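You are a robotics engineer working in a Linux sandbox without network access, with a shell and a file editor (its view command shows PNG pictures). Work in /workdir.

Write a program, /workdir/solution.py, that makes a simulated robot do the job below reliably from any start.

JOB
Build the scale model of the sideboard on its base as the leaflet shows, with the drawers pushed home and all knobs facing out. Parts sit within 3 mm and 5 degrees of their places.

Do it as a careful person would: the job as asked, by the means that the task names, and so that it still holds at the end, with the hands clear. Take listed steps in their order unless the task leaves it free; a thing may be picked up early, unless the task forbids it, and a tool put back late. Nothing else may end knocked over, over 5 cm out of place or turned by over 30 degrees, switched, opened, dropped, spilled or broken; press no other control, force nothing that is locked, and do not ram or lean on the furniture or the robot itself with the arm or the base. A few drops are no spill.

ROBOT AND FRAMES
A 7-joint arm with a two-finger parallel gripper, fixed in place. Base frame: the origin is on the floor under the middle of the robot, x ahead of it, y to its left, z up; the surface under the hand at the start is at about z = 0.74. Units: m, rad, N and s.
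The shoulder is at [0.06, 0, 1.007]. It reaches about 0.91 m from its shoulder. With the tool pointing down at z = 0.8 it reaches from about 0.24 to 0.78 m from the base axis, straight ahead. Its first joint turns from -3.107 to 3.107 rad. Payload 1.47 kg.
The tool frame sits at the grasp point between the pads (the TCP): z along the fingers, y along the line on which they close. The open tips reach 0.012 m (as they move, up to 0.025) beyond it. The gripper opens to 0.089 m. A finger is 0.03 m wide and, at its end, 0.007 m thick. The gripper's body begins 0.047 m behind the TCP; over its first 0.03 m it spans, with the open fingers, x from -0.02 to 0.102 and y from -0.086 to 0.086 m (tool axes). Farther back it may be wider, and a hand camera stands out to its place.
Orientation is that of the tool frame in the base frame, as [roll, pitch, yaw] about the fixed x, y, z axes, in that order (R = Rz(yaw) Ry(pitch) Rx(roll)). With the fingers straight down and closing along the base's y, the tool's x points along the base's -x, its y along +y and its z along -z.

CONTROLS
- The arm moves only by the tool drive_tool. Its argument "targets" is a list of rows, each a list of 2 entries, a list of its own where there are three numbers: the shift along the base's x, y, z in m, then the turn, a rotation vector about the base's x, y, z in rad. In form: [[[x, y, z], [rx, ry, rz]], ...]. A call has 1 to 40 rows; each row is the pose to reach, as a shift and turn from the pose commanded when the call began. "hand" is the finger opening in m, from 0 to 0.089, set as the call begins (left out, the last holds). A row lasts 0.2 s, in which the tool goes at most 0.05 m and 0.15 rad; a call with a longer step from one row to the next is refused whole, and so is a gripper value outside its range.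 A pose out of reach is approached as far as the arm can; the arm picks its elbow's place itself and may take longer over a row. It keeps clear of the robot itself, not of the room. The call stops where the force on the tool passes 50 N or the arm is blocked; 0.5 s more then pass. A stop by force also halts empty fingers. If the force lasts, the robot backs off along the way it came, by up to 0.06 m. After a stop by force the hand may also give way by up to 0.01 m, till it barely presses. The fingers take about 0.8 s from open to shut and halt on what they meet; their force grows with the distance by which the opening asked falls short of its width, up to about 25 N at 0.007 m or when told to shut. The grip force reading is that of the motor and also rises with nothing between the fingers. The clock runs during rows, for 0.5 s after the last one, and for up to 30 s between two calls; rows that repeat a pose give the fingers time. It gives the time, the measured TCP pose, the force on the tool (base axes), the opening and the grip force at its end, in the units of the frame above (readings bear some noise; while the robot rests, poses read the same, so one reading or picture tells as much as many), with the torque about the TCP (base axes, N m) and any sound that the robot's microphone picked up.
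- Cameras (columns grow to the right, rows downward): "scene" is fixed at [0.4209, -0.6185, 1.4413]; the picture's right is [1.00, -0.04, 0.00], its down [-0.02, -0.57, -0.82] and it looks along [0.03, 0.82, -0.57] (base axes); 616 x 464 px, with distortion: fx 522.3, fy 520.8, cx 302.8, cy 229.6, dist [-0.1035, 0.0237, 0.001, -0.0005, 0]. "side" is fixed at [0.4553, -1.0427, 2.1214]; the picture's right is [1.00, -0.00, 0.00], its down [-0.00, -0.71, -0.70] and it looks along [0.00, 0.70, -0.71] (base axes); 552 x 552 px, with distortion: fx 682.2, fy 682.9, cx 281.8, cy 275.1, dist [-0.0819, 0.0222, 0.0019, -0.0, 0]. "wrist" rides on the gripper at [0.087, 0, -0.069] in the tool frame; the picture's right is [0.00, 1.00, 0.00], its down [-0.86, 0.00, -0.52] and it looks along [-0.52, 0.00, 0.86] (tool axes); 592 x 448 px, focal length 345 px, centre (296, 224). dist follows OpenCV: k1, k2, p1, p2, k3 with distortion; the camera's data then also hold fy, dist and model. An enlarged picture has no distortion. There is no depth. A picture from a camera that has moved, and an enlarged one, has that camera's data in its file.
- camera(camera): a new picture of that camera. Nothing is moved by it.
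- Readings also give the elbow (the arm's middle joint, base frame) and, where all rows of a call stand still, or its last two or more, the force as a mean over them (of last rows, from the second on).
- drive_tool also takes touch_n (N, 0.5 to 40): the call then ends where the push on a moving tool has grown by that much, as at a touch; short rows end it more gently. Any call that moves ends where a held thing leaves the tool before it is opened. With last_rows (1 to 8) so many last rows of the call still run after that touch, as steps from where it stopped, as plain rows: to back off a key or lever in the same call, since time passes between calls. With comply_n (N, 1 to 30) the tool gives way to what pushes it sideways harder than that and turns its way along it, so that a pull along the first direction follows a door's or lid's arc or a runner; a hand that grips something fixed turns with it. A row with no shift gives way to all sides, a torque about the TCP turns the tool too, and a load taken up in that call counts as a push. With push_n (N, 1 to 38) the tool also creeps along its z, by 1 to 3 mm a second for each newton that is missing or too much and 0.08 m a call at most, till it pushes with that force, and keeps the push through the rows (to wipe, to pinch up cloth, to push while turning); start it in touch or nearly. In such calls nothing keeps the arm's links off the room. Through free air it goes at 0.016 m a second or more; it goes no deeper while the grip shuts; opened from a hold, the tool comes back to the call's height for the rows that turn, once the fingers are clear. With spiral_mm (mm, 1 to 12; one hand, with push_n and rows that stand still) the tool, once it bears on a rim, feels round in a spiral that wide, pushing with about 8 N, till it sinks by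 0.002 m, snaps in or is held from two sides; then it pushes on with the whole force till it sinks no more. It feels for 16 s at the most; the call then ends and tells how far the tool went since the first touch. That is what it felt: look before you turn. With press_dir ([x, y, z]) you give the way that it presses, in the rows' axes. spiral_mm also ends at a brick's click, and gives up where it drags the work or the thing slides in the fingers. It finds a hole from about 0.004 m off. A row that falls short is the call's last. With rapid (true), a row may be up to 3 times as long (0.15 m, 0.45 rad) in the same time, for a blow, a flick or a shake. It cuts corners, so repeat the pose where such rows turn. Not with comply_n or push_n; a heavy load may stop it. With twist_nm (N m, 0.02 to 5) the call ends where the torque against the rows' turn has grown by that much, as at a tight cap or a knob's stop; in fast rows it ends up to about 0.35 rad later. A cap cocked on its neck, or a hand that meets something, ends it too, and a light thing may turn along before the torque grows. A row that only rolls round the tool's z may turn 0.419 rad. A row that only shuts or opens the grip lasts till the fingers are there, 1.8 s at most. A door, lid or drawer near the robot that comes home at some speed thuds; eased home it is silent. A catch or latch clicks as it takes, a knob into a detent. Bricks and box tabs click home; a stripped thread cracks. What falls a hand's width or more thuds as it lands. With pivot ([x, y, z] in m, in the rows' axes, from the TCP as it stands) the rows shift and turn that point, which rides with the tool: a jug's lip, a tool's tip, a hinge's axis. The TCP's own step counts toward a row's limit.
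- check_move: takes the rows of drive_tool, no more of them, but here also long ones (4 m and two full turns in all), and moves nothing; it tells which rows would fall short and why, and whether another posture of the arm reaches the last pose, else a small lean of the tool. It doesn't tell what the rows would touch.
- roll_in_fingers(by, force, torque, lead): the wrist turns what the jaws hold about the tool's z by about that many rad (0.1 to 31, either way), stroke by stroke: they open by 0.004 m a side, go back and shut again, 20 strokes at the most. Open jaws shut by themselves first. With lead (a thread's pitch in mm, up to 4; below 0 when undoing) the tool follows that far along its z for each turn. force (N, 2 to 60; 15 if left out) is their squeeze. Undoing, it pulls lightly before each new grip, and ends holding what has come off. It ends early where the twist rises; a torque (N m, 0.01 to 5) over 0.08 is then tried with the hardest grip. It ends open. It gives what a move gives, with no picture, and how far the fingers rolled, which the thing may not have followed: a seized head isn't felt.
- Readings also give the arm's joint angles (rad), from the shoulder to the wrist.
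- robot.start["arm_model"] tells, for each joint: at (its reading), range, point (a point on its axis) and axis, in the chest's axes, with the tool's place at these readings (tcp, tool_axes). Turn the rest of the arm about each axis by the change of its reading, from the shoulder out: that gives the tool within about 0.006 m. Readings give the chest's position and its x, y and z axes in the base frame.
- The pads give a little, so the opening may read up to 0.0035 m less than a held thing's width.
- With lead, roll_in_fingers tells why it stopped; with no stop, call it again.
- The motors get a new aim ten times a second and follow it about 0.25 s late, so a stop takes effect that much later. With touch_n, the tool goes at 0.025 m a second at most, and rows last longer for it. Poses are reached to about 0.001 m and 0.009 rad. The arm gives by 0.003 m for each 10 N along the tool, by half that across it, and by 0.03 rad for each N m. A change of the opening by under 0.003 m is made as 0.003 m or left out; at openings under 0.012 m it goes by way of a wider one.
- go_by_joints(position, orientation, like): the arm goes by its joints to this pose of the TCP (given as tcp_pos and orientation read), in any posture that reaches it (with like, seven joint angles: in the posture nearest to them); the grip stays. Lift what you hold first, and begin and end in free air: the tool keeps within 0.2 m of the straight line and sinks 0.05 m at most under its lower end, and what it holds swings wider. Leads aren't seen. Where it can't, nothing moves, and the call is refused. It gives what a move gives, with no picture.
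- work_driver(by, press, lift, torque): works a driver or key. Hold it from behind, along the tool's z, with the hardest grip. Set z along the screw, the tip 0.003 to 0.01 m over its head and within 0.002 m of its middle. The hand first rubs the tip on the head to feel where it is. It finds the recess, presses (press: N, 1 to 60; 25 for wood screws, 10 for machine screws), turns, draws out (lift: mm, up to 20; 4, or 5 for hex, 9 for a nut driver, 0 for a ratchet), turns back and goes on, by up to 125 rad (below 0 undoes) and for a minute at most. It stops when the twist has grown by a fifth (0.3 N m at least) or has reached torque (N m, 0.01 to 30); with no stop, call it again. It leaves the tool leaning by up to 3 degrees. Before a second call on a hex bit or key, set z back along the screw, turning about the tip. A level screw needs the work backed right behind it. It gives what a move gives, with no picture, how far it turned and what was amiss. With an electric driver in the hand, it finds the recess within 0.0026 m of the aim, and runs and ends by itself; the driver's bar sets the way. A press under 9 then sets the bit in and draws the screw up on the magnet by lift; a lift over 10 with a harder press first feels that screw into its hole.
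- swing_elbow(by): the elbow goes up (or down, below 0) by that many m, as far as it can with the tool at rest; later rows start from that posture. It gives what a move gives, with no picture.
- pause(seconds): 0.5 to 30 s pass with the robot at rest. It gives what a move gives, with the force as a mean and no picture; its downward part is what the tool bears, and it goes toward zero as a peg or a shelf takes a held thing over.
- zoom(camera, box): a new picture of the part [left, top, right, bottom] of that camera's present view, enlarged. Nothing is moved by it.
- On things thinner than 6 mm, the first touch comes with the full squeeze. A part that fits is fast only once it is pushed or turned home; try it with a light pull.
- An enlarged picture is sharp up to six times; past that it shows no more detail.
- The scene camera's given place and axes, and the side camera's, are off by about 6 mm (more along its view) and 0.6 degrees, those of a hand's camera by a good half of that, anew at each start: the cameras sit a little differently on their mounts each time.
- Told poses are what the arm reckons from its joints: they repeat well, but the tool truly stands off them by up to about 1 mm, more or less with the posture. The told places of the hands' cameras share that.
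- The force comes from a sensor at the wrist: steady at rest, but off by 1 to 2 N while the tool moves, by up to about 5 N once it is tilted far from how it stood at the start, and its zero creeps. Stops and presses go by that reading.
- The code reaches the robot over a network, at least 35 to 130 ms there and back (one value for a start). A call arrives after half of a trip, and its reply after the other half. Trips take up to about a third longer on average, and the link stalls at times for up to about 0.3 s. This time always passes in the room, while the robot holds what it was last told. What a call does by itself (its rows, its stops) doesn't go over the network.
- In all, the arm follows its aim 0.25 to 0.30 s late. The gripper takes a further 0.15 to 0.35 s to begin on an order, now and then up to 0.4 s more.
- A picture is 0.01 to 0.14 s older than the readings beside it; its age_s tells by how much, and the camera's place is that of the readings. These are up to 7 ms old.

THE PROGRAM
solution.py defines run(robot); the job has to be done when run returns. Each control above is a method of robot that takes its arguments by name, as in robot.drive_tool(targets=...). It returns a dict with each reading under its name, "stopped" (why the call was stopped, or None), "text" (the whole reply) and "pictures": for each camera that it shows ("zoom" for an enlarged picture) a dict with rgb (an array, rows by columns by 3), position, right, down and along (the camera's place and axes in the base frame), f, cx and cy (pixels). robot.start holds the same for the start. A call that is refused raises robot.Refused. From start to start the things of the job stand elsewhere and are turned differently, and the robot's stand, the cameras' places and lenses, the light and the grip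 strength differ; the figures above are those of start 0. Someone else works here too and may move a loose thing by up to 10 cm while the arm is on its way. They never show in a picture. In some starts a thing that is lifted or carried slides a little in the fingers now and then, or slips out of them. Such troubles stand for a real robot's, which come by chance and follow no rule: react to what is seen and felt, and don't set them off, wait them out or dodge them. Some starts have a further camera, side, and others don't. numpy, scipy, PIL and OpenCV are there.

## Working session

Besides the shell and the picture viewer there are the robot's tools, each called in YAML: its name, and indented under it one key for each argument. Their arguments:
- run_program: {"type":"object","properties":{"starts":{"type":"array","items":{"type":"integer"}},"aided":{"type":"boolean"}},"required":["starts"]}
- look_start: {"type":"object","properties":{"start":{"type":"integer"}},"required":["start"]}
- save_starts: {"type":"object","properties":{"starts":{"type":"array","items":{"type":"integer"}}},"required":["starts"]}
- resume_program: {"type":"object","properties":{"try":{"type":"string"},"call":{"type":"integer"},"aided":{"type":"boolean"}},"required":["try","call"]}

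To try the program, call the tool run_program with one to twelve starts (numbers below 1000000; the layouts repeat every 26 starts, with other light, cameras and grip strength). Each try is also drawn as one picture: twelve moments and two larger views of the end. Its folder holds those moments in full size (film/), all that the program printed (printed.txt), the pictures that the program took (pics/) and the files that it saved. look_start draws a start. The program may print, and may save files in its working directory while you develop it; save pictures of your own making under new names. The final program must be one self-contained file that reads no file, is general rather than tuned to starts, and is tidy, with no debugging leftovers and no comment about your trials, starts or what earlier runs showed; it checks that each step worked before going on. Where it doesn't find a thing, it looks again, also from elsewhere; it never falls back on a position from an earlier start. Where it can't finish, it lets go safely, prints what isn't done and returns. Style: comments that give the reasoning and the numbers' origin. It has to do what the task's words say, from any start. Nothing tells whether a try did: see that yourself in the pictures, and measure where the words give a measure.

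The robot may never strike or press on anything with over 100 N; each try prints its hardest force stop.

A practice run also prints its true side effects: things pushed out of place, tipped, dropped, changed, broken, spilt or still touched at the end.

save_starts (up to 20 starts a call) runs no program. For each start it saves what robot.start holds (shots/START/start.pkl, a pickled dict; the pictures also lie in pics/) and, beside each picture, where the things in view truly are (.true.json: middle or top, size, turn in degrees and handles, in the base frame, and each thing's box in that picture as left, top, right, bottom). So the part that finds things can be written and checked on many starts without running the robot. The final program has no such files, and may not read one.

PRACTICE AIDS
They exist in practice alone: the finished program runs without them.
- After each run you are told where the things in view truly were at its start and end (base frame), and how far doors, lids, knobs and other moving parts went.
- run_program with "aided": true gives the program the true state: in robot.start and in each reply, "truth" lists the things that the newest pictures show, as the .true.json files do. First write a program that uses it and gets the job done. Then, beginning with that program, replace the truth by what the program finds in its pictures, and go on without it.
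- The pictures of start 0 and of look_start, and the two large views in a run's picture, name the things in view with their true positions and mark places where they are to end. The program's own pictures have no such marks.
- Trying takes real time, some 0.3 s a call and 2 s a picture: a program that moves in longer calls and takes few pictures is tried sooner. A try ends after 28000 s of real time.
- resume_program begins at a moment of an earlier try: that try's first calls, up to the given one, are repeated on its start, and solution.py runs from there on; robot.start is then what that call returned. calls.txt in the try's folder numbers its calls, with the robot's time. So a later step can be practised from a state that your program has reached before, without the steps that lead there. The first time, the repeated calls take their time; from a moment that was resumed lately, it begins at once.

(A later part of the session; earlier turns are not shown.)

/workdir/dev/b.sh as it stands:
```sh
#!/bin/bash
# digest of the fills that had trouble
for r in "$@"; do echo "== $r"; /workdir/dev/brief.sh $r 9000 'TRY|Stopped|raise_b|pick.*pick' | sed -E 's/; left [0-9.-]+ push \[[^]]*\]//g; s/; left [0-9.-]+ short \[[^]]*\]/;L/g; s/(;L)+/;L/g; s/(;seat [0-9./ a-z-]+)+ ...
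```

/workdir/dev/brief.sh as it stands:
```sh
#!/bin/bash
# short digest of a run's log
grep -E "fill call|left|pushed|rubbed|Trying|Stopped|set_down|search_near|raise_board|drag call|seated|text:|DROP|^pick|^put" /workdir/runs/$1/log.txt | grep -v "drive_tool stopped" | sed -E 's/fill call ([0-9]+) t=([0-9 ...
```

run_program:
  starts: [260,263,265,267,269,272,273,274,276,278,279,281]

```text
start 260: the program ran to its end; ended at 915 s after 614 calls; force stops 0; side effects: none; picture: runs/058_start260/film.png
truly, at the start (base frame, m): model end middle [-0.001, 0.512, 0.8], turned -50.0 degrees; model divider middle [-0.03, 0.547, 0.8], turned -50.0 degrees; model divider middle [0.029, 0.476, 0.8], turned -50.0 degrees; model divider middle [0.089, 0.406, 0.8], turned -50.0 degrees; model end middle [0.059, 0.441, 0.8], turned 130.0 degrees; wide model shelf middle [0.105, 0.662, 0.761], turned -65.0 degrees; wide model backboard middle [0.622, 0.127, 0.793], turned -47.0 degrees; narrow model shelf middle [0.151, 0.563, 0.761], turned -65.0 degrees; narrow model backboard middle [0.566, 0.076, 0.793], turned -47.0 degrees; narrow model shelf middle [0.238, 0.603, 0.761], turned -65.0 degrees; narrow model backboard middle [0.594, 0.101, 0.793], turned -47.0 degrees; wide model shelf middle [0.192, 0.702, 0.761], turned -65.0 degrees; wide model backboard middle [0.65, 0.153, 0.793], turned -47.0 degrees; model drawer middle [0.705, -0.038, 0.76], turned -101.0 degrees; model drawer middle [0.824, 0.173, 0.76], turned 14.0 degrees; model drawer middle [0.609, 0.307, 0.76], turned 51.0 degrees
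truly, at the end (base frame, m): model end middle [0.292, 0.465, 0.817], turned -45.0 degrees; model divider middle [0.363, 0.394, 0.817], turned -45.0 degrees; model divider middle [0.414, 0.343, 0.817], turned -45.0 degrees; model divider middle [0.465, 0.292, 0.817], turned -45.0 degrees; model end middle [0.536, 0.222, 0.817], turned 135.0 degrees; wide model shelf middle [0.327, 0.43, 0.817], turned -45.0 degrees; wide model backboard middle [0.525, 0.281, 0.817], turned 135.0 degrees; narrow model shelf middle [0.388, 0.369, 0.817], turned -45.0 degrees; narrow model backboard middle [0.464, 0.343, 0.817], turned 135.0 degrees; narrow model shelf middle [0.439, 0.318, 0.817], turned -45.0 degrees; narrow model backboard middle [0.413, 0.394, 0.817], turned 135.0 degrees; wide model shelf middle [0.501, 0.257, 0.817], turned -45.0 degrees; wide model backboard middle [0.351, 0.455, 0.817], turned 135.0 degrees; model drawer middle [0.433, 0.312, 0.792], turned -45.0 degrees; model drawer middle [0.382, 0.363, 0.84], turned -45.0 degrees; model drawer middle [0.382, 0.363, 0.792], turned -45.0 degrees
The sideboard is built.
end t=914 cpu=106

start 263: the program ran to its end; ended at 2617 s after 1281 calls; force stops 0; side effects: none; picture: runs/058_start263/film.png
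truly, at the start (base frame, m): model end middle [0.366, 0.269, 0.8], turned -88.0 degrees; model divider middle [0.365, 0.314, 0.8], turned -88.0 degrees; model divider middle [0.367, 0.222, 0.8], turned -88.0 degrees; model divider middle [0.37, 0.13, 0.8], turned -88.0 degrees; model end middle [0.369, 0.176, 0.8], turned 92.0 degrees; wide model shelf middle [0.554, 0.325, 0.761], turned -113.0 degrees; wide model backboard middle [0.448, -0.39, 0.793], turned -90.0 degrees; narrow model shelf middle [0.511, 0.225, 0.761], turned -113.0 degrees; narrow model backboard middle [0.372, -0.39, 0.793], turned -90.0 degrees; narrow model shelf middle [0.6, 0.188, 0.761], turned -113.0 degrees; narrow model backboard middle [0.41, -0.39, 0.793], turned -90.0 degrees; wide model shelf middle [0.642, 0.288, 0.761], turned -113.0 degrees; wide model backboard middle [0.486, -0.391, 0.793], turned -90.0 degrees; model drawer middle [0.59, -0.358, 0.76], turned 113.0 degrees; model drawer middle [0.442, -0.566, 0.76], turned 73.0 degrees; model drawer middle [0.678, -0.521, 0.76], turned 150.0 degrees
truly, at the end (base frame, m): model end middle [0.485, -0.102, 0.817], turned -90.0 degrees; model divider middle [0.485, -0.172, 0.817], turned -90.0 degrees; model divider middle [0.485, 0.074, 0.817], turned -90.0 degrees; model divider middle [0.485, -0.027, 0.817], turned -90.0 degrees; model end middle [0.485, -0.271, 0.817], turned 90.0 degrees; wide model shelf middle [0.485, 0.024, 0.817], turned -90.0 degrees; wide model backboard middle [0.448, -0.39, 0.793], turned -90.0 degrees; narrow model shelf middle [0.486, -0.063, 0.775], turned -90.0 degrees; narrow model backboard middle [0.372, -0.39, 0.793], turned -90.0 degrees; narrow model shelf middle [0.6, 0.188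, 0.761], turned -113.0 degrees; narrow model backboard middle [0.41, -0.39, 0.793], turned -90.0 degrees; wide model shelf middle [0.485, -0.222, 0.817], turned -90.0 degrees; wide model backboard middle [0.486, -0.391, 0.793], turned -90.0 degrees; model drawer middle [0.59, -0.358, 0.76], turned 113.0 degrees; model drawer middle [0.442, -0.566, 0.76], turned 73.0 degrees; model drawer middle [0.678, -0.521, 0.76], turned 150.0 degrees
Stopped: step 4 of the leaflet cannot be finished. Not in place: narrow shelf, narrow shel
end t=2617 cpu=966

start 265: the program ran to its end; ended at 987 s after 636 calls; force stops 0; side effects: none; picture: runs/058_start265/film.png
truly, at the start (base frame, m): model end middle [0.352, 0.428, 0.8], turned -82.0 degrees; model divider middle [0.346, 0.473, 0.8], turned -82.0 degrees; model divider middle [0.359, 0.382, 0.8], turned -82.0 degrees; model divider middle [0.371, 0.291, 0.8], turned -82.0 degrees; model end middle [0.365, 0.336, 0.8], turned 98.0 degrees; wide model shelf middle [0.48, 0.398, 0.761], turned -93.0 degrees; wide model backboard middle [0.425, -0.283, 0.793], turned -79.0 degrees; narrow model shelf middle [0.475, 0.29, 0.761], turned -93.0 degrees; narrow model backboard middle [0.351, -0.298, 0.793], turned -79.0 degrees; narrow model shelf middle [0.571, 0.285, 0.761], turned -93.0 degrees; narrow model backboard middle [0.388, -0.291, 0.793], turned -79.0 degrees; wide model shelf middle [0.575, 0.394, 0.761], turned -93.0 degrees; wide model backboard middle [0.463, -0.276, 0.793], turned -79.0 degrees; model drawer middle [0.53, -0.424, 0.76], turned -94.0 degrees; model drawer middle [0.694, -0.338, 0.76], turned 175.0 degrees; model drawer middle [0.324, -0.47, 0.76], turned 15.0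 degrees
truly, at the end (base frame, m): model end middle [0.486, -0.172, 0.817], turned 90.0 degrees; model divider middle [0.486, -0.072, 0.817], turned 90.0 degrees; model divider middle [0.486, 0.0, 0.817], turned -90.0 degrees; model divider middle [0.485, 0.072, 0.817], turned -90.0 degrees; model end middle [0.485, 0.172, 0.817], turned -90.0 degrees; wide model shelf middle [0.486, 0.123, 0.817], turned -90.0 degrees; wide model backboard middle [0.52, 0.123, 0.817], turned -90.0 degrees; narrow model shelf middle [0.486, 0.036, 0.817], turned -90.0 degrees; narrow model backboard middle [0.521, 0.036, 0.817], turned -90.0 degrees; narrow model shelf middle [0.486, -0.036, 0.817], turned -90.0 degrees; narrow model backboard middle [0.521, -0.036, 0.817], turned -90.0 degrees; wide model shelf middle [0.486, -0.123, 0.817], turned -90.0 degrees; wide model backboard middle [0.521, -0.123, 0.817], turned -90.0 degrees; model drawer middle [0.477, 0.036, 0.792], turned -90.0 degrees; model drawer middle [0.477, -0.035, 0.792], turned -90.0 degrees; model drawer middle [0.478, 0.036, 0.84], turned -90.0 degrees
The sideboard is built.
end t=987 cpu=108

start 267: the program ran to its end; ended at 1065 s after 695 calls; force stops 0; side effects: none; picture: runs/058_start267/film.png
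truly, at the start (base frame, m): model end middle [0.121, 0.438, 0.8], turned -50.0 degrees; model divider middle [0.092, 0.473, 0.8], turned -50.0 degrees; model divider middle [0.151, 0.402, 0.8], turned -50.0 degrees; model divider middle [0.21, 0.332, 0.8], turned -50.0 degrees; model end middle [0.181, 0.367, 0.8], turned 130.0 degrees; wide model shelf middle [0.268, 0.524, 0.761], turned -22.0 degrees; wide model backboard middle [0.712, 0.015, 0.793], turned -41.0 degrees; narrow model shelf middle [0.369, 0.484, 0.761], turned -22.0 degrees; narrow model backboard middle [0.663, -0.042, 0.793], turned -41.0 degrees; narrow model shelf middle [0.405, 0.572, 0.761], turned -22.0 degrees; narrow model backboard middle [0.687, -0.013, 0.793], turned -41.0 degrees; wide model shelf middle [0.304, 0.613, 0.761], turned -22.0 degrees; wide model backboard middle [0.737, 0.044, 0.793], turned -41.0 degrees; model drawer middle [0.744, -0.22, 0.76], turned -116.0 degrees; model drawer middle [0.824, -0.09, 0.76], turned -50.0 degrees; model drawer middle [0.879, 0.041, 0.76], turned 85.0 degrees
truly, at the end (base frame, m): model end middle [0.398, 0.359, 0.817], turned -45.0 degrees; model divider middle [0.469, 0.288, 0.817], turned -45.0 degrees; model divider middle [0.52, 0.237, 0.817], turned -45.0 degrees; model divider middle [0.571, 0.186, 0.817], turned -45.0 degrees; model end middle [0.642, 0.115, 0.817], turned 135.0 degrees; wide model shelf middle [0.434, 0.324, 0.817], turned -45.0 degrees; wide model backboard middle [0.458, 0.349, 0.817], turned -45.0 degrees; narrow model shelf middle [0.495, 0.263, 0.817], turned -45.0 degrees; narrow model backboard middle [0.519, 0.288, 0.817], turned -45.0 degrees; narrow model shelf middle [0.546, 0.212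, 0.817], turned -45.0 degrees; narrow model backboard middle [0.57, 0.237, 0.817], turned -45.0 degrees; wide model shelf middle [0.607, 0.151, 0.817], turned -45.0 degrees; wide model backboard middle [0.632, 0.175, 0.817], turned -45.0 degrees; model drawer middle [0.489, 0.257, 0.792], turned -45.0 degrees; model drawer middle [0.54, 0.206, 0.792], turned -45.0 degrees; model drawer middle [0.489, 0.257, 0.84], turned -45.0 degrees
The sideboard is built.
end t=1065 cpu=171

start 269: the program ran to its end; ended at 920 s after 610 calls; force stops 0; side effects: none; picture: runs/058_start269/film.png
truly, at the start (base frame, m): model end middle [0.036, 0.49, 0.8], turned -39.0 degrees; model divider middle [0.001, 0.519, 0.8], turned -39.0 degrees; model divider middle [0.072, 0.461, 0.8], turned -39.0 degrees; model divider middle [0.143, 0.402, 0.8], turned -39.0 degrees; model end middle [0.108, 0.431, 0.8], turned 141.0 degrees; wide model shelf middle [0.097, 0.589, 0.761], turned -43.0 degrees; wide model backboard middle [0.608, 0.067, 0.793], turned -71.0 degrees; narrow model shelf middle [0.177, 0.514, 0.761], turned -43.0 degrees; narrow model backboard middle [0.536, 0.043, 0.793], turned -71.0 degrees; narrow model shelf middle [0.243, 0.584, 0.761], turned -43.0 degrees; narrow model backboard middle [0.572, 0.055, 0.793], turned -71.0 degrees; wide model shelf middle [0.163, 0.659, 0.761], turned -43.0 degrees; wide model backboard middle [0.644, 0.079, 0.793], turned -71.0 degrees; model drawer middle [0.706, -0.098, 0.76], turned -48.0 degrees; model drawer middle [0.724, 0.215, 0.76], turned 132.0 degrees; model drawer middle [0.842, 0.064, 0.76], turned -154.0 degrees
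truly, at the end (base frame, m): model end middle [0.292, 0.465, 0.817], turned -45.0 degrees; model divider middle [0.465, 0.293, 0.817], turned -45.0 degrees; model divider middle [0.414, 0.343, 0.817], turned -45.0 degrees; model divider middle [0.363, 0.394, 0.817], turned -45.0 degrees; model end middle [0.536, 0.222, 0.817], turned 135.0 degrees; wide model shelf middle [0.327, 0.43, 0.817], turned -45.0 degrees; wide model backboard middle [0.525, 0.281, 0.817], turned 135.0 degrees; narrow model shelf middle [0.389, 0.369, 0.817], turned -45.0 degrees; narrow model backboard middle [0.464, 0.343, 0.817], turned 135.0 degrees; narrow model shelf middle [0.44, 0.318, 0.817], turned -45.0 degrees; narrow model backboard middle [0.413, 0.394, 0.817], turned 135.0 degrees; wide model shelf middle [0.501, 0.257, 0.817], turned -45.0 degrees; wide model backboard middle [0.351, 0.455, 0.817], turned 135.0 degrees; model drawer middle [0.383, 0.363, 0.792], turned -45.0 degrees; model drawer middle [0.434, 0.312, 0.792], turned -45.0 degrees; model drawer middle [0.383, 0.363, 0.84], turned -45.0 degrees
The sideboard is built.
end t=920 cpu=100

start 272: the program ran to its end; ended at 979 s after 565 calls; force stops 0; side effects: none; picture: runs/058_start272/film.png
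truly, at the start (base frame, m): model end middle [0.122, 0.581, 0.8], turned -50.0 degrees; model divider middle [0.093, 0.616, 0.8], turned -50.0 degrees; model divider middle [0.152, 0.545, 0.8], turned -50.0 degrees; model divider middle [0.211, 0.475, 0.8], turned -50.0 degrees; model end middle [0.182, 0.51, 0.8], turned 130.0 degrees; wide model shelf middle [0.231, 0.617, 0.761], turned -45.0 degrees; wide model backboard middle [0.738, 0.161, 0.793], turned -33.0 degrees; narrow model shelf middle [0.308, 0.54, 0.761], turned -45.0 degrees; narrow model backboard middle [0.696, 0.098, 0.793], turned -33.0 degrees; narrow model shelf middle [0.376, 0.607, 0.761], turned -45.0 degrees; narrow model backboard middle [0.717, 0.13, 0.793], turned -33.0 degrees; wide model shelf middle [0.299, 0.684, 0.761], turned -45.0 degrees; wide model backboard middle [0.759, 0.193, 0.793], turned -33.0 degrees; model drawer middle [0.749, -0.089, 0.76], turned -56.0 degrees; model drawer middle [0.849, 0.022, 0.76], turned -153.0 degrees; model drawer middle [0.911, 0.199, 0.76], turned 22.0 degrees
truly, at the end (base frame, m): model end middle [0.399, 0.5, 0.817], turned -45.0 degrees; model divider middle [0.469, 0.429, 0.817], turned -45.0 degrees; model divider middle [0.52, 0.379, 0.817], turned -45.0 degrees; model divider middle [0.571, 0.328, 0.817], turned -45.0 degrees; model end middle [0.642, 0.257, 0.817], turned 135.0 degrees; wide model shelf middle [0.434, 0.466, 0.817], turned -45.0 degrees; wide model backboard middle [0.458, 0.49, 0.817], turned -45.0 degrees; narrow model shelf middle [0.495, 0.404, 0.817], turned -45.0 degrees; narrow model backboard middle [0.52, 0.429, 0.817], turned -45.0 degrees; narrow model shelf middle [0.546, 0.353, 0.817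], turned -45.0 degrees; narrow model backboard middle [0.571, 0.378, 0.817], turned -45.0 degrees; wide model shelf middle [0.608, 0.292, 0.817], turned -45.0 degrees; wide model backboard middle [0.632, 0.316, 0.817], turned -45.0 degrees; model drawer middle [0.49, 0.398, 0.792], turned -45.0 degrees; model drawer middle [0.54, 0.348, 0.792], turned -45.0 degrees; model drawer middle [0.996, 0.243, 0.76], turned 18.0 degrees
Stopped: step 6 of the leaflet cannot be finished. Not in place: drawer, door, door, top p
end t=979 cpu=288

start 273: the program ran to its end; ended at 1158 s after 695 calls; force stops 0; side effects: none; picture: runs/058_start273/film.png
truly, at the start (base frame, m): model end middle [0.116, 0.454, 0.8], turned -52.0 degrees; model divider middle [0.088, 0.489, 0.8], turned -52.0 degrees; model divider middle [0.145, 0.417, 0.8], turned -52.0 degrees; model divider middle [0.202, 0.345, 0.8], turned -52.0 degrees; model end middle [0.174, 0.381, 0.8], turned 128.0 degrees; wide model shelf middle [0.213, 0.513, 0.761], turned -47.0 degrees; wide model backboard middle [0.727, 0.052, 0.793], turned -59.0 degrees; narrow model shelf middle [0.287, 0.433, 0.761], turned -47.0 degrees; narrow model backboard middle [0.661, 0.013, 0.793], turned -59.0 degrees; narrow model shelf middle [0.357, 0.498, 0.761], turned -47.0 degrees; narrow model backboard middle [0.694, 0.033, 0.793], turned -59.0 degrees; wide model shelf middle [0.283, 0.578, 0.761], turned -47.0 degrees; wide model backboard middle [0.759, 0.072, 0.793], turned -59.0 degrees; model drawer middle [0.702, -0.176, 0.76], turned -105.0 degrees; model drawer middle [0.854, -0.011, 0.76], turned -154.0 degrees; model drawer middle [0.781, 0.196, 0.76], turned -130.0 degrees
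truly, at the end (base frame, m): model end middle [0.363, 0.394, 0.817], turned -45.0 degrees; model divider middle [0.434, 0.323, 0.817], turned -45.0 degrees; model divider middle [0.485, 0.273, 0.817], turned -45.0 degrees; model divider middle [0.536, 0.222, 0.817], turned -45.0 degrees; model end middle [0.606, 0.151, 0.817], turned 135.0 degrees; wide model shelf middle [0.398, 0.36, 0.817], turned -45.0 degrees; wide model backboard middle [0.597, 0.21, 0.817], turned 135.0 degrees; narrow model shelf middle [0.459, 0.298, 0.817], turned -45.0 degrees; narrow model backboard middle [0.535, 0.271, 0.817], turned 135.0 degrees; narrow model shelf middle [0.51, 0.247, 0.817], turned -45.0 degrees; narrow model backboard middle [0.485, 0.323, 0.817], turned 135.0 degrees; wide model shelf middle [0.572, 0.186, 0.817], turned -45.0 degrees; wide model backboard middle [0.423, 0.384, 0.817], turned 135.0 degrees; model drawer middle [0.454, 0.292, 0.792], turned -45.0 degrees; model drawer middle [0.454, 0.292, 0.84], turned -45.0 degrees; model drawer middle [0.504, 0.241, 0.792], turned -45.0 degrees
The sideboard is built.
end t=1158 cpu=176

start 274: the program ran to its end; ended at 1008 s after 663 calls; force stops 0; side effects: none; picture: runs/058_start274/film.png
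truly, at the start (base frame, m): model end middle [0.094, 0.476, 0.8], turned -36.0 degrees; model divider middle [0.057, 0.503, 0.8], turned -36.0 degrees; model divider middle [0.131, 0.449, 0.8], turned -36.0 degrees; model divider middle [0.206, 0.395, 0.8], turned -36.0 degrees; model end middle [0.169, 0.421, 0.8], turned 144.0 degrees; wide model shelf middle [0.162, 0.613, 0.761], turned -48.0 degrees; wide model backboard middle [0.613, 0.09, 0.793], turned -37.0 degrees; narrow model shelf middle [0.235, 0.532, 0.761], turned -48.0 degrees; narrow model backboard middle [0.567, 0.029, 0.793], turned -37.0 degrees; narrow model shelf middle [0.306, 0.596, 0.761], turned -48.0 degrees; narrow model backboard middle [0.59, 0.059, 0.793], turned -37.0 degrees; wide model shelf middle [0.233, 0.677, 0.761], turned -48.0 degrees; wide model backboard middle [0.636, 0.12, 0.793], turned -37.0 degrees; model drawer middle [0.723, -0.145, 0.76], turned -176.0 degrees; model drawer middle [0.752, -0.016, 0.76], turned -37.0 degrees; model drawer middle [0.754, 0.142, 0.76], turned 120.0 degrees
truly, at the end (base frame, m): model end middle [0.328, 0.43, 0.817], turned -45.0 degrees; model divider middle [0.5, 0.257, 0.817], turned -45.0 degrees; model divider middle [0.449, 0.308, 0.817], turned -45.0 degrees; model divider middle [0.399, 0.359, 0.817], turned -45.0 degrees; model end middle [0.571, 0.186, 0.817], turned 135.0 degrees; wide model shelf middle [0.363, 0.395, 0.817], turned -45.0 degrees; wide model backboard middle [0.387, 0.42, 0.817], turned -45.0 degrees; narrow model shelf middle [0.424, 0.334, 0.817], turned -45.0 degrees; narrow model backboard middle [0.449, 0.358, 0.817], turned -45.0 degrees; narrow model shelf middle [0.475, 0.283, 0.817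], turned -45.0 degrees; narrow model backboard middle [0.5, 0.307, 0.817], turned -45.0 degrees; wide model shelf middle [0.537, 0.221, 0.817], turned -45.0 degrees; wide model backboard middle [0.561, 0.246, 0.817], turned -45.0 degrees; model drawer middle [0.469, 0.276, 0.792], turned -45.0 degrees; model drawer middle [0.418, 0.327, 0.792], turned -45.0 degrees; model drawer middle [0.418, 0.328, 0.84], turned -45.0 degrees
The sideboard is built.
end t=1008 cpu=163

start 276: the program ran to its end; ended at 978 s after 631 calls; force stops 0; side effects: none; picture: runs/058_start276/film.png
truly, at the start (base frame, m): model end middle [0.334, 0.222, 0.8], turned -92.0 degrees; model divider middle [0.335, 0.268, 0.8], turned -92.0 degrees; model divider middle [0.332, 0.176, 0.8], turned -92.0 degrees; model divider middle [0.329, 0.084, 0.8], turned -92.0 degrees; model end middle [0.331, 0.129, 0.8], turned 88.0 degrees; wide model shelf middle [0.441, 0.277, 0.761], turned -84.0 degrees; wide model backboard middle [0.448, -0.452, 0.793], turned -76.0 degrees; narrow model shelf middle [0.453, 0.169, 0.761], turned -84.0 degrees; narrow model backboard middle [0.374, -0.47, 0.793], turned -76.0 degrees; narrow model shelf middle [0.548, 0.179, 0.761], turned -84.0 degrees; narrow model backboard middle [0.411, -0.461, 0.793], turned -76.0 degrees; wide model shelf middle [0.537, 0.287, 0.761], turned -84.0 degrees; wide model backboard middle [0.484, -0.442, 0.793], turned -76.0 degrees; model drawer middle [0.452, -0.693, 0.76], turned -38.0 degrees; model drawer middle [0.667, -0.543, 0.76], turned 175.0 degrees; model drawer middle [0.646, -0.429, 0.76], turned -27.0 degrees
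truly, at the end (base frame, m): model end middle [0.485, 0.022, 0.817], turned -90.0 degrees; model divider middle [0.485, -0.078, 0.817], turned -90.0 degrees; model divider middle [0.485, -0.15, 0.817], turned -90.0 degrees; model divider middle [0.485, -0.222, 0.817], turned -90.0 degrees; model end middle [0.485, -0.322, 0.817], turned 90.0 degrees; wide model shelf middle [0.486, -0.027, 0.817], turned -90.0 degrees; wide model backboard middle [0.52, -0.027, 0.817], turned -90.0 degrees; narrow model shelf middle [0.485, -0.114, 0.817], turned -90.0 degrees; narrow model backboard middle [0.521, -0.114, 0.817], turned -90.0 degrees; narrow model shelf middle [0.486, -0.186, 0.817], turned -90.0 degrees; narrow model backboard middle [0.521, -0.187, 0.817], turned -90.0 degrees; wide model shelf middle [0.485, -0.273, 0.817], turned -90.0 degrees; wide model backboard middle [0.52, -0.273, 0.817], turned -90.0 degrees; model drawer middle [0.477, -0.186, 0.792], turned -90.0 degrees; model drawer middle [0.477, -0.114, 0.84], turned -90.0 degrees; model drawer middle [0.477, -0.114, 0.792], turned -90.0 degrees
The sideboard is built.
end t=978 cpu=110

start 278: the program ran to its end; ended at 991 s after 642 calls; force stops 0; side effects: none; picture: runs/058_start278/film.png
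truly, at the start (base frame, m): model end middle [0.049, 0.543, 0.8], turned -51.0 degrees; model divider middle [0.021, 0.579, 0.8], turned -51.0 degrees; model divider middle [0.078, 0.507, 0.8], turned -51.0 degrees; model divider middle [0.136, 0.436, 0.8], turned -51.0 degrees; model end middle [0.108, 0.471, 0.8], turned 129.0 degrees; wide model shelf middle [0.151, 0.604, 0.761], turned -47.0 degrees; wide model backboard middle [0.579, 0.113, 0.793], turned -34.0 degrees; narrow model shelf middle [0.226, 0.525, 0.761], turned -47.0 degrees; narrow model backboard middle [0.536, 0.05, 0.793], turned -34.0 degrees; narrow model shelf middle [0.296, 0.591, 0.761], turned -47.0 degrees; narrow model backboard middle [0.558, 0.081, 0.793], turned -34.0 degrees; wide model shelf middle [0.221, 0.67, 0.761], turned -47.0 degrees; wide model backboard middle [0.601, 0.144, 0.793], turned -34.0 degrees; model drawer middle [0.653, -0.116, 0.76], turned 177.0 degrees; model drawer middle [0.783, 0.153, 0.76], turned 15.0 degrees; model drawer middle [0.766, -0.034, 0.76], turned 71.0 degrees
truly, at the end (base frame, m): model end middle [0.292, 0.465, 0.817], turned -45.0 degrees; model divider middle [0.363, 0.394, 0.817], turned -45.0 degrees; model divider middle [0.414, 0.343, 0.817], turned -45.0 degrees; model divider middle [0.465, 0.292, 0.817], turned -45.0 degrees; model end middle [0.536, 0.221, 0.817], turned 135.0 degrees; wide model shelf middle [0.327, 0.431, 0.817], turned -45.0 degrees; wide model backboard middle [0.352, 0.455, 0.817], turned -45.0 degrees; narrow model shelf middle [0.389, 0.369, 0.817], turned -45.0 degrees; narrow model backboard middle [0.414, 0.393, 0.817], turned -45.0 degrees; narrow model shelf middle [0.44, 0.318, 0.817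], turned -45.0 degrees; narrow model backboard middle [0.464, 0.342, 0.817], turned -45.0 degrees; wide model shelf middle [0.501, 0.256, 0.817], turned -45.0 degrees; wide model backboard middle [0.526, 0.281, 0.817], turned -45.0 degrees; model drawer middle [0.383, 0.363, 0.792], turned -45.0 degrees; model drawer middle [0.433, 0.312, 0.792], turned -45.0 degrees; model drawer middle [0.383, 0.363, 0.84], turned -45.0 degrees
The sideboard is built.
end t=991 cpu=108

start 279: the program ran to its end; ended at 919 s after 619 calls; force stops 0; side effects: none; picture: runs/058_start279/film.png
truly, at the start (base frame, m): model end middle [0.015, 0.631, 0.8], turned -51.0 degrees; model divider middle [-0.014, 0.666, 0.8], turned -51.0 degrees; model divider middle [0.044, 0.595, 0.8], turned -51.0 degrees; model divider middle [0.102, 0.524, 0.8], turned -51.0 degrees; model end middle [0.074, 0.559, 0.8], turned 129.0 degrees; wide model shelf middle [0.155, 0.762, 0.761], turned -72.0 degrees; wide model backboard middle [0.613, 0.217, 0.793], turned -44.0 degrees; narrow model shelf middle [0.189, 0.658, 0.761], turned -72.0 degrees; narrow model backboard middle [0.56, 0.162, 0.793], turned -44.0 degrees; narrow model shelf middle [0.28, 0.687, 0.761], turned -72.0 degrees; narrow model backboard middle [0.586, 0.189, 0.793], turned -44.0 degrees; wide model shelf middle [0.247, 0.791, 0.761], turned -72.0 degrees; wide model backboard middle [0.639, 0.244, 0.793], turned -44.0 degrees; model drawer middle [0.615, -0.031, 0.76], turned 59.0 degrees; model drawer middle [0.675, 0.366, 0.76], turned -27.0 degrees; model drawer middle [0.671, 0.078, 0.76], turned -157.0 degrees
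truly, at the end (base frame, m): model end middle [0.292, 0.536, 0.817], turned -45.0 degrees; model divider middle [0.363, 0.465, 0.817], turned -45.0 degrees; model divider middle [0.414, 0.414, 0.817], turned -45.0 degrees; model divider middle [0.465, 0.364, 0.817], turned -45.0 degrees; model end middle [0.535, 0.293, 0.817], turned 135.0 degrees; wide model shelf middle [0.327, 0.501, 0.817], turned -45.0 degrees; wide model backboard middle [0.351, 0.526, 0.817], turned -45.0 degrees; narrow model shelf middle [0.389, 0.44, 0.817], turned -45.0 degrees; narrow model backboard middle [0.413, 0.465, 0.817], turned -45.0 degrees; narrow model shelf middle [0.44, 0.389, 0.817], turned -45.0 degrees; narrow model backboard middle [0.464, 0.414, 0.817], turned -45.0 degrees; wide model shelf middle [0.501, 0.327, 0.817], turned -45.0 degrees; wide model backboard middle [0.525, 0.352, 0.817], turned -45.0 degrees; model drawer middle [0.383, 0.434, 0.792], turned -45.0 degrees; model drawer middle [0.383, 0.434, 0.84], turned -45.0 degrees; model drawer middle [0.433, 0.383, 0.792], turned -45.0 degrees
The sideboard is built.
end t=919 cpu=106

start 281: the program ran to its end; ended at 1141 s after 680 calls; force stops 0; side effects: none; picture: runs/058_start281/film.png
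truly, at the start (base frame, m): model end middle [0.153, 0.49, 0.8], turned -43.0 degrees; model divider middle [0.12, 0.521, 0.8], turned -43.0 degrees; model divider middle [0.187, 0.458, 0.8], turned -43.0 degrees; model divider middle [0.254, 0.395, 0.8], turned -43.0 degrees; model end middle [0.221, 0.426, 0.8], turned 137.0 degrees; wide model shelf middle [0.313, 0.58, 0.761], turned -20.0 degrees; wide model backboard middle [0.712, 0.036, 0.793], turned -50.0 degrees; narrow model shelf middle [0.416, 0.543, 0.761], turned -20.0 degrees; narrow model backboard middle [0.654, -0.013, 0.793], turned -50.0 degrees; narrow model shelf middle [0.448, 0.633, 0.761], turned -20.0 degrees; narrow model backboard middle [0.683, 0.012, 0.793], turned -50.0 degrees; wide model shelf middle [0.345, 0.67, 0.761], turned -20.0 degrees; wide model backboard middle [0.741, 0.061, 0.793], turned -50.0 degrees; model drawer middle [0.89, -0.083, 0.76], turned -172.0 degrees; model drawer middle [0.889, 0.111, 0.76], turned -177.0 degrees; model drawer middle [0.758, -0.167, 0.76], turned 81.0 degrees
truly, at the end (base frame, m): model end middle [0.434, 0.394, 0.817], turned -45.0 degrees; model divider middle [0.606, 0.222, 0.817], turned -45.0 degrees; model divider middle [0.556, 0.273, 0.817], turned -45.0 degrees; model divider middle [0.505, 0.323, 0.817], turned -45.0 degrees; model end middle [0.677, 0.151, 0.817], turned 135.0 degrees; wide model shelf middle [0.469, 0.36, 0.817], turned -45.0 degrees; wide model backboard middle [0.667, 0.211, 0.817], turned 135.0 degrees; narrow model shelf middle [0.53, 0.298, 0.817], turned -45.0 degrees; narrow model backboard middle [0.606, 0.272, 0.817], turned 135.0 degrees; narrow model shelf middle [0.581, 0.247, 0.817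], turned -45.0 degrees; narrow model backboard middle [0.555, 0.323, 0.817], turned 135.0 degrees; wide model shelf middle [0.643, 0.186, 0.817], turned -45.0 degrees; wide model backboard middle [0.493, 0.384, 0.817], turned 135.0 degrees; model drawer middle [0.575, 0.241, 0.792], turned -45.0 degrees; model drawer middle [0.524, 0.292, 0.84], turned -45.0 degrees; model drawer middle [0.524, 0.292, 0.792], turned -45.0 degrees
The sideboard is built.
end t=1141 cpu=164
```

```bash
cd /workdir; W=330 dev/b.sh 058_start260 058_start265 058_start267 058_start269 058_start272 058_start273 058_start274 058_start276 058_start278 058_start279 058_start281; grep -n "take_stock" runs/058_start263/log.txt | grep "END\|DIVIDER\|guide" | cut -c1-150 | head -30
```

```text
== 058_start260
== 058_start265
== 058_start267
[440] drawer:;TRY: the drawer is not where it was.; found@209 768 -92 760;pick@472 tilt 0 c0.00 w 5 d 12;put;L; pushed -0.0 True;seat
[511] drawer:;pick@513 tilt 0 c2.00 w 58 d 25 left -inf short [-0.1 0. 0.2];pick@531 tilt 0 c0.00 w 5 d 12;put;L;seat
== 058_start269
== 058_start272
[430] drawer:;pick@432 tilt 0 c0.90 w 5 d 12 left -inf short [ 0.1 -0.1 0.6];pick@450 tilt 0 c0.00 w 5 d 12;TRY: the part slipped out of the fingers.; found@210 535 210 760;pick@480 tilt 0 c0.00 w 5 d 12;put;L; pushed 0.0 True;seat
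[524] drawer:;TRY: the drawer is not where it was.; found@246 994 249 760;TRY: no drawer ...
[552] drawer:;TRY: no drawer ...
[558] drawer:;TRY: no drawer ...;Stopped: step 6 of the leaflet cannot be finished.
== 058_start273
[368] narrow backboard:;pick@371 tilt 0 c0.00 w 4 d 16;put;TRY: the part slipped out of the fingers.; found@174 648 5 805;raise_board@400 tilt 69 z 805 swing 35 open 15 lean 14;pick@405 tilt 14 c1.00 w 4 d 6;put;TRY: the part slipped out of the fingers.; found@188 707 -3 767;raise_board@433 tilt 0 z 768 swing 48 open 26 lean 42;
== 058_start274
[441] drawer:;TRY: the drawer is not where it was.; found@209 751 -90 760;pick@472 tilt 0 c0.00 w 5 d 12;put;L; pushed -0.0 True;seat
== 058_start276
[414] drawer:;pick@416 tilt 0 c1.50 w 5 d 12 left -inf short [-0.1 0.1 0.6];pick@435 tilt 0 c0.00 w 5 d 12;put;L; pushed -2.0 True;seat
== 058_start278
== 058_start279
== 058_start281
[395] drawer:;TRY: the drawer is not where it was.; found@184 816 -207 760;pick@426 tilt 0 c1.40 w 58 d 25 left -inf short [-0.1 -0.1 1.1];pick@445 tilt 0 c0.00 w 5 d 12;put;L; pushed -2.0 True;seat
[480] drawer:;pick@482 tilt 1 c1.50 w 5 d 12 left -inf short [ 0.1 -0.1 0.8];pick@505 tilt 0 c0.00 w 5 d 12;put;L; pushed -2.0 True;seat
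```

```bash
cd /workdir; head -40 runs/058_start263/log.txt | cut -c1-190; sed -n 1,68p dev/hook.py | head -75
```

```text
unfold call 0 t=0 cpu=1: q=[-0.6 -0.2 -0.   1.9 -0.   1.4  2.5]
unfold call 14 t=22 cpu=1: q=[ 0.4 -0.1  0.9  1.6  0.1  1.1 -0.1]
    #0 fits_from refine BASE pics [3] score 0.00 shown 0 d=(0.0 0.0 0.0 | 0.0 0.0 0.0)
    #1 fits_from refine BASE pics [4] score 0.61 shown 66 d=(-0.9 1.0 -0.1 | -0.0 0.0 -0.4)
    #2 fits_from refine BASE pics [5] score 0.97 shown 179 d=(1.2 0.5 3.1 | 0.0 0.0 -0.3)
    #3 fits_from refine BASE pics [6] score 0.89 shown 162 d=(0.6 -2.4 4.9 | 0.0 0.1 -0.3)
    #4 fits_from refine BASE pics [7] score 0.62 shown 17 d=(-1.2 0.3 0.2 | 0.0 -0.0 0.3)
    #5 fits_from refine BASE pics [8] score 0.00 shown 0 d=(0.0 0.0 0.0 | 0.0 0.0 0.0)
    #6 fits_from refine BASE pics [9] score 0.00 shown 0 d=(0.0 0.0 0.0 | 0.0 0.0 0.0)
    #7 fits_from refine BASE pics [3] score 0.00 shown 0 d=(0.0 0.0 0.0 | 0.0 0.0 0.0)
    #8 fits_from refine BASE pics [4] score 0.75 shown 7 d=(-0.0 0.4 -0.0 | -0.0 -0.0 -0.5)
    #9 fits_from refine BASE pics [5] score 0.61 shown 163 d=(2.0 0.8 0.6 | 0.0 0.0 -0.3)
    #10 fits_from refine BASE pics [6] score 0.50 shown 171 d=(-0.4 -1.9 2.1 | 0.0 0.0 -0.3)
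    #11 fits_from refine BASE pics [7] score 0.07 shown 62 d=(-0.7 1.3 0.1 | 0.0 -0.0 0.5)
    #12 fits_from refine BASE pics [8] score 0.00 shown 0 d=(0.0 0.0 0.0 | 0.0 0.0 0.0)
    #13 fits_from refine BASE pics [9] score 0.00 shown 0 d=(0.0 0.0 0.0 | 0.0 0.0 0.0)
    #14 fits_from refine BASE pics [3] score 0.00 shown 0 d=(0.0 0.0 0.0 | 0.0 0.0 0.0)
    #15 fits_from refine BASE pics [4] score 0.00 shown 0 d=(0.0 0.0 0.0 | 0.0 0.0 0.0)
    #16 fits_from refine BASE pics [5] score 0.45 shown 152 d=(-0.3 0.9 0.3 | 0.0 0.0 -0.2)
    #17 fits_from refine BASE pics [6] score 0.42 shown 177 d=(-1.6 -1.4 0.4 | 0.0 -0.0 -0.7)
    #18 fits_from refine BASE pics [7] score 0.17 shown 74 d=(1.5 1.8 0.2 | 0.0 0.0 -0.7)
    #19 fits_from refine BASE pics [8] score 0.00 shown 0 d=(0.0 0.0 0.0 | 0.0 0.0 0.0)
    #20 fits_from refine BASE pics [9] score 0.00 shown 0 d=(0.0 0.0 0.0 | 0.0 0.0 0.0)
    #21 fits_from refine BASE pics [3] score 0.26 shown 53 d=(0.6 0.1 0.2 | -0.0 0.0 -0.0)
    #22 fits_from refine BASE pics [4] score 0.37 shown 75 d=(0.8 3.4 -0.2 | -0.0 -0.0 1.2)
    #23 fits_from refine BASE pics [5] score 0.34 shown 218 d=(-1.0 1.7 0.3 | 0.0 -0.0 -0.3)
    #24 fits_from refine BASE pics [6] score 0.30 shown 161 d=(-1.8 -0.9 0.7 | 0.0 0.0 -0.0)
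    #25 fits_from refine BASE pics [7] score 0.00 shown 0 d=(0.0 0.0 0.0 | 0.0 0.0 0.0)
    #26 fits_from refine BASE pics [8] score 0.00 shown 0 d=(0.0 0.0 0.0 | 0.0 0.0 0.0)
    #27 fits_from refine BASE pics [9] score 0.00 shown 0 d=(0.0 0.0 0.0 | 0.0 0.0 0.0)
    #28 fits_from refine BASE pics [3] score 0.23 shown 60 d=(-0.9 0.5 -0.0 | -0.0 -0.0 0.8)
    #29 fits_from refine BASE pics [4] score 0.32 shown 91 d=(1.9 -0.0 0.3 | -0.0 0.0 0.2)
    #30 fits_from refine BASE pics [5] score 0.52 shown 225 d=(-0.2 -0.4 0.5 | 0.0 -0.0 -0.3)
    #31 fits_from refine BASE pics [6] score 0.38 shown 158 d=(-3.4 -0.5 -0.2 | 0.0 -0.0 -1.2)
    #32 fits_from refine BASE pics [7] score 0.00 shown 0 d=(0.0 0.0 0.0 | 0.0 0.0 0.0)
    #33 fits_from refine BASE pics [8] score 0.00 shown 0 d=(0.0 0.0 0.0 | 0.0 0.0 0.0)
    #34 fits_from refine BASE pics [9] score 0.00 shown 0 d=(0.0 0.0 0.0 | 0.0 0.0 0.0)
    #35 calibrate locate BASE pics [10] score 1.00 shown 188 d=(-2.8 0.3 4.8 | 0.0 -0.4 0.2)
    #36 calibrate locate BASE pics [11] score 0.95 shown 214 d=(-7.1 6.8 4.1 | 0.1 0.1 0.4)
unfold call 22 t=52 cpu=11: q=[ 1.4 -0.3 -1.3  2.3 -0.3  1.  -1.2]
# ---- dev hook
import pickle as _pickle, sys as _sys, traceback as _tb, time as _time
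_LOG=open('log.txt','w'); _N=[0]; _REC=[]; _DEPTH=[0]; _T=[0.0]
_print=print
def print(*a):
    _print(*a,file=_LOG); _LOG.flush()
    if str(a[0]).startswith(('Stopped','The sideboard')): _print(str(a[0])[:90])
def _ps(F):
    return '(%.1f %.1f %.1f | %.1f %.1f %.1f)'%(*F[:3,3],*np.degrees(turn_of(F)))
def _name(shape):
    for k,v in globals().items():
        if v is shape or getattr(v,'shape',None) is shape or getattr(v,'full',None) is shape: return k
    return 'guide'
def _wrap(fn):
    def inner(views,shape,start,*a,**k):
        _DEPTH[0]+=1
        try: fit=fn(views,shape,start,*a,**k)
        finally: _DEPTH[0]-=1
        caller=_sys._getframe(1).f_code.co_name
        if _DEPTH[0]==0 and caller not in ('detect','fit_from','<genexpr>'):
            print('    #%d %s %s %s pics %s score %.2f shown %d d=%s'%(len(_REC),caller,fn.__name__,_name(shape),[v.number for v in views][-3:],fit.score,fit.shown,_ps(inverse(start)@fit.frame)))
            _REC.append(dict(caller=caller,fn=fn.__name__,views=[v.number for v in views],shape=_name(shape),start=start,args=[_plain(x) for x in a],kw={n:_plain(x) for n,x in k.items()},frame=fit.frame,tolds=[v.told for v in views],guide=_plain(shape) if _name(shape)=='guide' and len(shape.points)<4000 else None))
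        return fit
    return inner
def _plain(x):
    if isinstance(x,Solids): return ('Solids',x.axes,x.centres,x.halves)
    if isinstance(x,Shape): return ('Shape',_plain(x.solids),*[getattr(x,n).astype(np.float32) for n in ('points','tangents','normals','chamfers','weights')])
    return x
refine=_wrap(refine); locate=_wrap(locate)
_VIEWS=[]; _vinit=View.__init__
_LENSES=[]
def _init(self,picture,lens,robot=Solids()):
    _vinit(self,picture,lens,robot); self.number=len(_VIEWS)
    if lens not in _LENSES: _LENSES.append(lens)
    _VIEWS.append(dict(png=cv2.imencode('.jpg',picture['rgb'],[1,97,cv2.IMWRITE_JPEG_SAMPLING_FACTOR,cv2.IMWRITE_JPEG_SAMPLING_FACTOR_444])[1],told=self.told,f=self.focal,c=self.centre,robot=_plain(robot),lens=_LENSES.index(lens),call=_R[0].n))
View.__init__=_init
_CALLS=[]
class _Robot:
    def __init__(s,r): s.r=r; s.start=r.start; s.Refused=r.Refused; s.n=0
    def __getattr__(s,name):
        f=getattr(s.r,name)
        def call(**k):
            rep=f(**k); s.n+=1; _T[0]=rep.get('time_s',_T[0])
            _CALLS.append((s.n,name,k,{a:b for a,b in rep.items() if a not in ('pictures','truth')}))
            if rep.get('stopped'): print('      call %d t=%.0f %s stopped: %s F=%s w=%.1f'%(s.n,_T[0],name,rep['stopped'][:150],rep.get('contact_force'),1000*rep.get('gripper_width',0)))
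            extra=[l for l in rep.get('text','').split('\n') if any(w in l.lower() for w in ('sound','heard','short','thud','click'))]
            if extra and not rep.get('stopped'): print('      call %d t=%.0f text: %s'%(s.n,_T[0],' | '.join(extra)[:200]))
            return rep
        return call
def _trace(cls,name,show):
    f=getattr(cls,name)
    def inner(self,*a,**k):
        print('%s call %d t=%.0f cpu=%.0f: %s'%(name,_R[0].n,_T[0],_time.process_time(),show(self,*a)))
        return f(self,*a,**k)
    setattr(cls,name,inner)
_R=[None]
_trace(Builder,'pick',lambda s,p,g,pl:'%s at %s tilt %.0f cost %.2f w %.0f d %.0f tool %s'%(p.kind.name,_ps(p.frame),np.degrees(np.arccos(np.clip(p.frame[2,2],-1,1))),g.cost,g.width,g.depth,np.round(s.arm.joints.polar(p.frame@g.tool))))
_trace(Builder,'put',lambda s,p,g:'%s w=%.1f q=%s'%(_ps(inverse(s.bench.base.frame)@g),s.arm.opening,s.arm.angles.round(1)))
_trace(Builder,'fill',lambda s,p:'===== %s lens %s'%(p.kind.name,_ps(s.arm.camera.lens.offset)))
_trace(Builder,'drag',lambda s,p,t,e:'%s by %s turn %.0f tool %s'%(p.kind.name,(e-p.frame)[:3,3].round(),angle_between(e,p.frame),np.round(s.arm.joints.polar(t))))
_trace(Builder,'raise_board',lambda s,p,r:'tilt %.0f z %.0f swing %.0f open %.0f lean %.0f tool %s'%(np.degrees(np.arccos(min(1,abs(p.frame[2,1])))),p.frame[2,3],angle_between(r.frame,p.frame),r.opening,np.degrees(np.arccos(-r.start[2,2])),np.round(s.arm.joints.polar(r.start))))
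_trace(Builder,'push_home',lambda s,p,pl:'%s'%(p.kind.name))
_trace(Builder,'set_down',lambda s,*p:'')
_trace(Arm,'unfold',lambda s:'q=%s'%s.angles.round(1))
_trace(Bench,'find_again',lambda s,p,spot:'%s at %s spot %s'%(p.kind.name,_ps(p.frame),np.round(spot)))
_STATES=[]
def _state(b):
    return dict(base=b.base.frame,fixtures=[(_name(t.shape),t.frame) for t in b.fixtures+b.holders],green=b.green,top=b.top,
```

```bash
cd /workdir; grep -n "take_stock" runs/058_start263/log.txt | cut -c1-150; sed -n 1,40p dev/rec.py
```

```text
45:    #40 take_stock refine BOARD_RACK pics [14, 15, 16] score 0.57 shown 487 d=(-0.3 -0.6 -0.1 | 0.1 0.1 0.0)
46:    #41 take_stock refine TRAY pics [19, 20, 21] score 0.84 shown 589 d=(0.9 0.2 -1.2 | -0.0 -0.1 -0.1)
48:    #42 take_stock refine WALL_RACK pics [24, 25, 26] score 0.52 shown 400 d=(0.7 0.1 -0.8 | 0.0 -0.1 -0.0)
from dev.lib import *
def loadrec(run):
    R=pickle.load(open(f'/workdir/runs/{run}/rec.pkl','rb'))
    lenses=[Lens() for l in R['lenses']]
    for l,o in zip(lenses,R['lenses']): l.offset=o
    class L:
        def __getitem__(s,i):
            d=R['views'][i]; t=d['told']
            v=View(dict(rgb=cv2.imdecode(d['png'],1),f=d['f'],cx=d['c'][0],cy=d['c'][1],right=t[:3,0],down=t[:3,1],along=t[:3,2],position=t[:3,3]/1000),lenses[d['lens']],unplain(d['robot'])); v.number=i
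            return v
        def __len__(s): return len(R['views'])
        def of(s,r):
            vs=[s[i] for i in r['views']]
            for v,t in zip(vs,r['tolds']): v.told=t
            return vs
    return L(),R['rec'],R
def unplain(x):
    if isinstance(x,tuple) and x and isinstance(x[0],str):
        if x[0]=='Solids': return Solids(*x[1:])
        s=Shape.__new__(Shape); s.solids=unplain(x[1]); s.points,s.tangents,s.normals,s.chamfers,s.weights=[a.astype(float) for a in x[2:]]
        return s
    return x
def shape_of(r):
    if r['shape']=='guide': return unplain(r['guide'])
    g=globals()[r['shape']]
    return g if isinstance(g,Shape) else g.shape
def blockers_of(r): return [unplain(x) for x in r['args'] if isinstance(x,tuple) and isinstance(x[0],str)][0]
if __name__=='__main__':
    run=sys.argv[1]; V,rec,R=loadrec(run)
    ims=[]
    for a in sys.argv[2:]:
        if a[0]=='r':
            r=rec[int(a[1:])]
            ims+=[draw(v,[Thing(shape_of(r),r['frame'])],1,blockers_of(r)) for v in V.of(r)[-3:]]
        else: ims.append(V[int(a)].image.astype(np.uint8))
    ims=[cv2.resize(i,(592,448)) for i in ims]
    mont(ims,'v/a.png',min(3,len(ims)) if len(ims)!=4 else 2,1.0 if len(ims)<=6 else 0.8)
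```

```bash
cd /workdir; dev/py -m dev.rec 058_start263 r42 24 25 26
```

```text
(no output)
```

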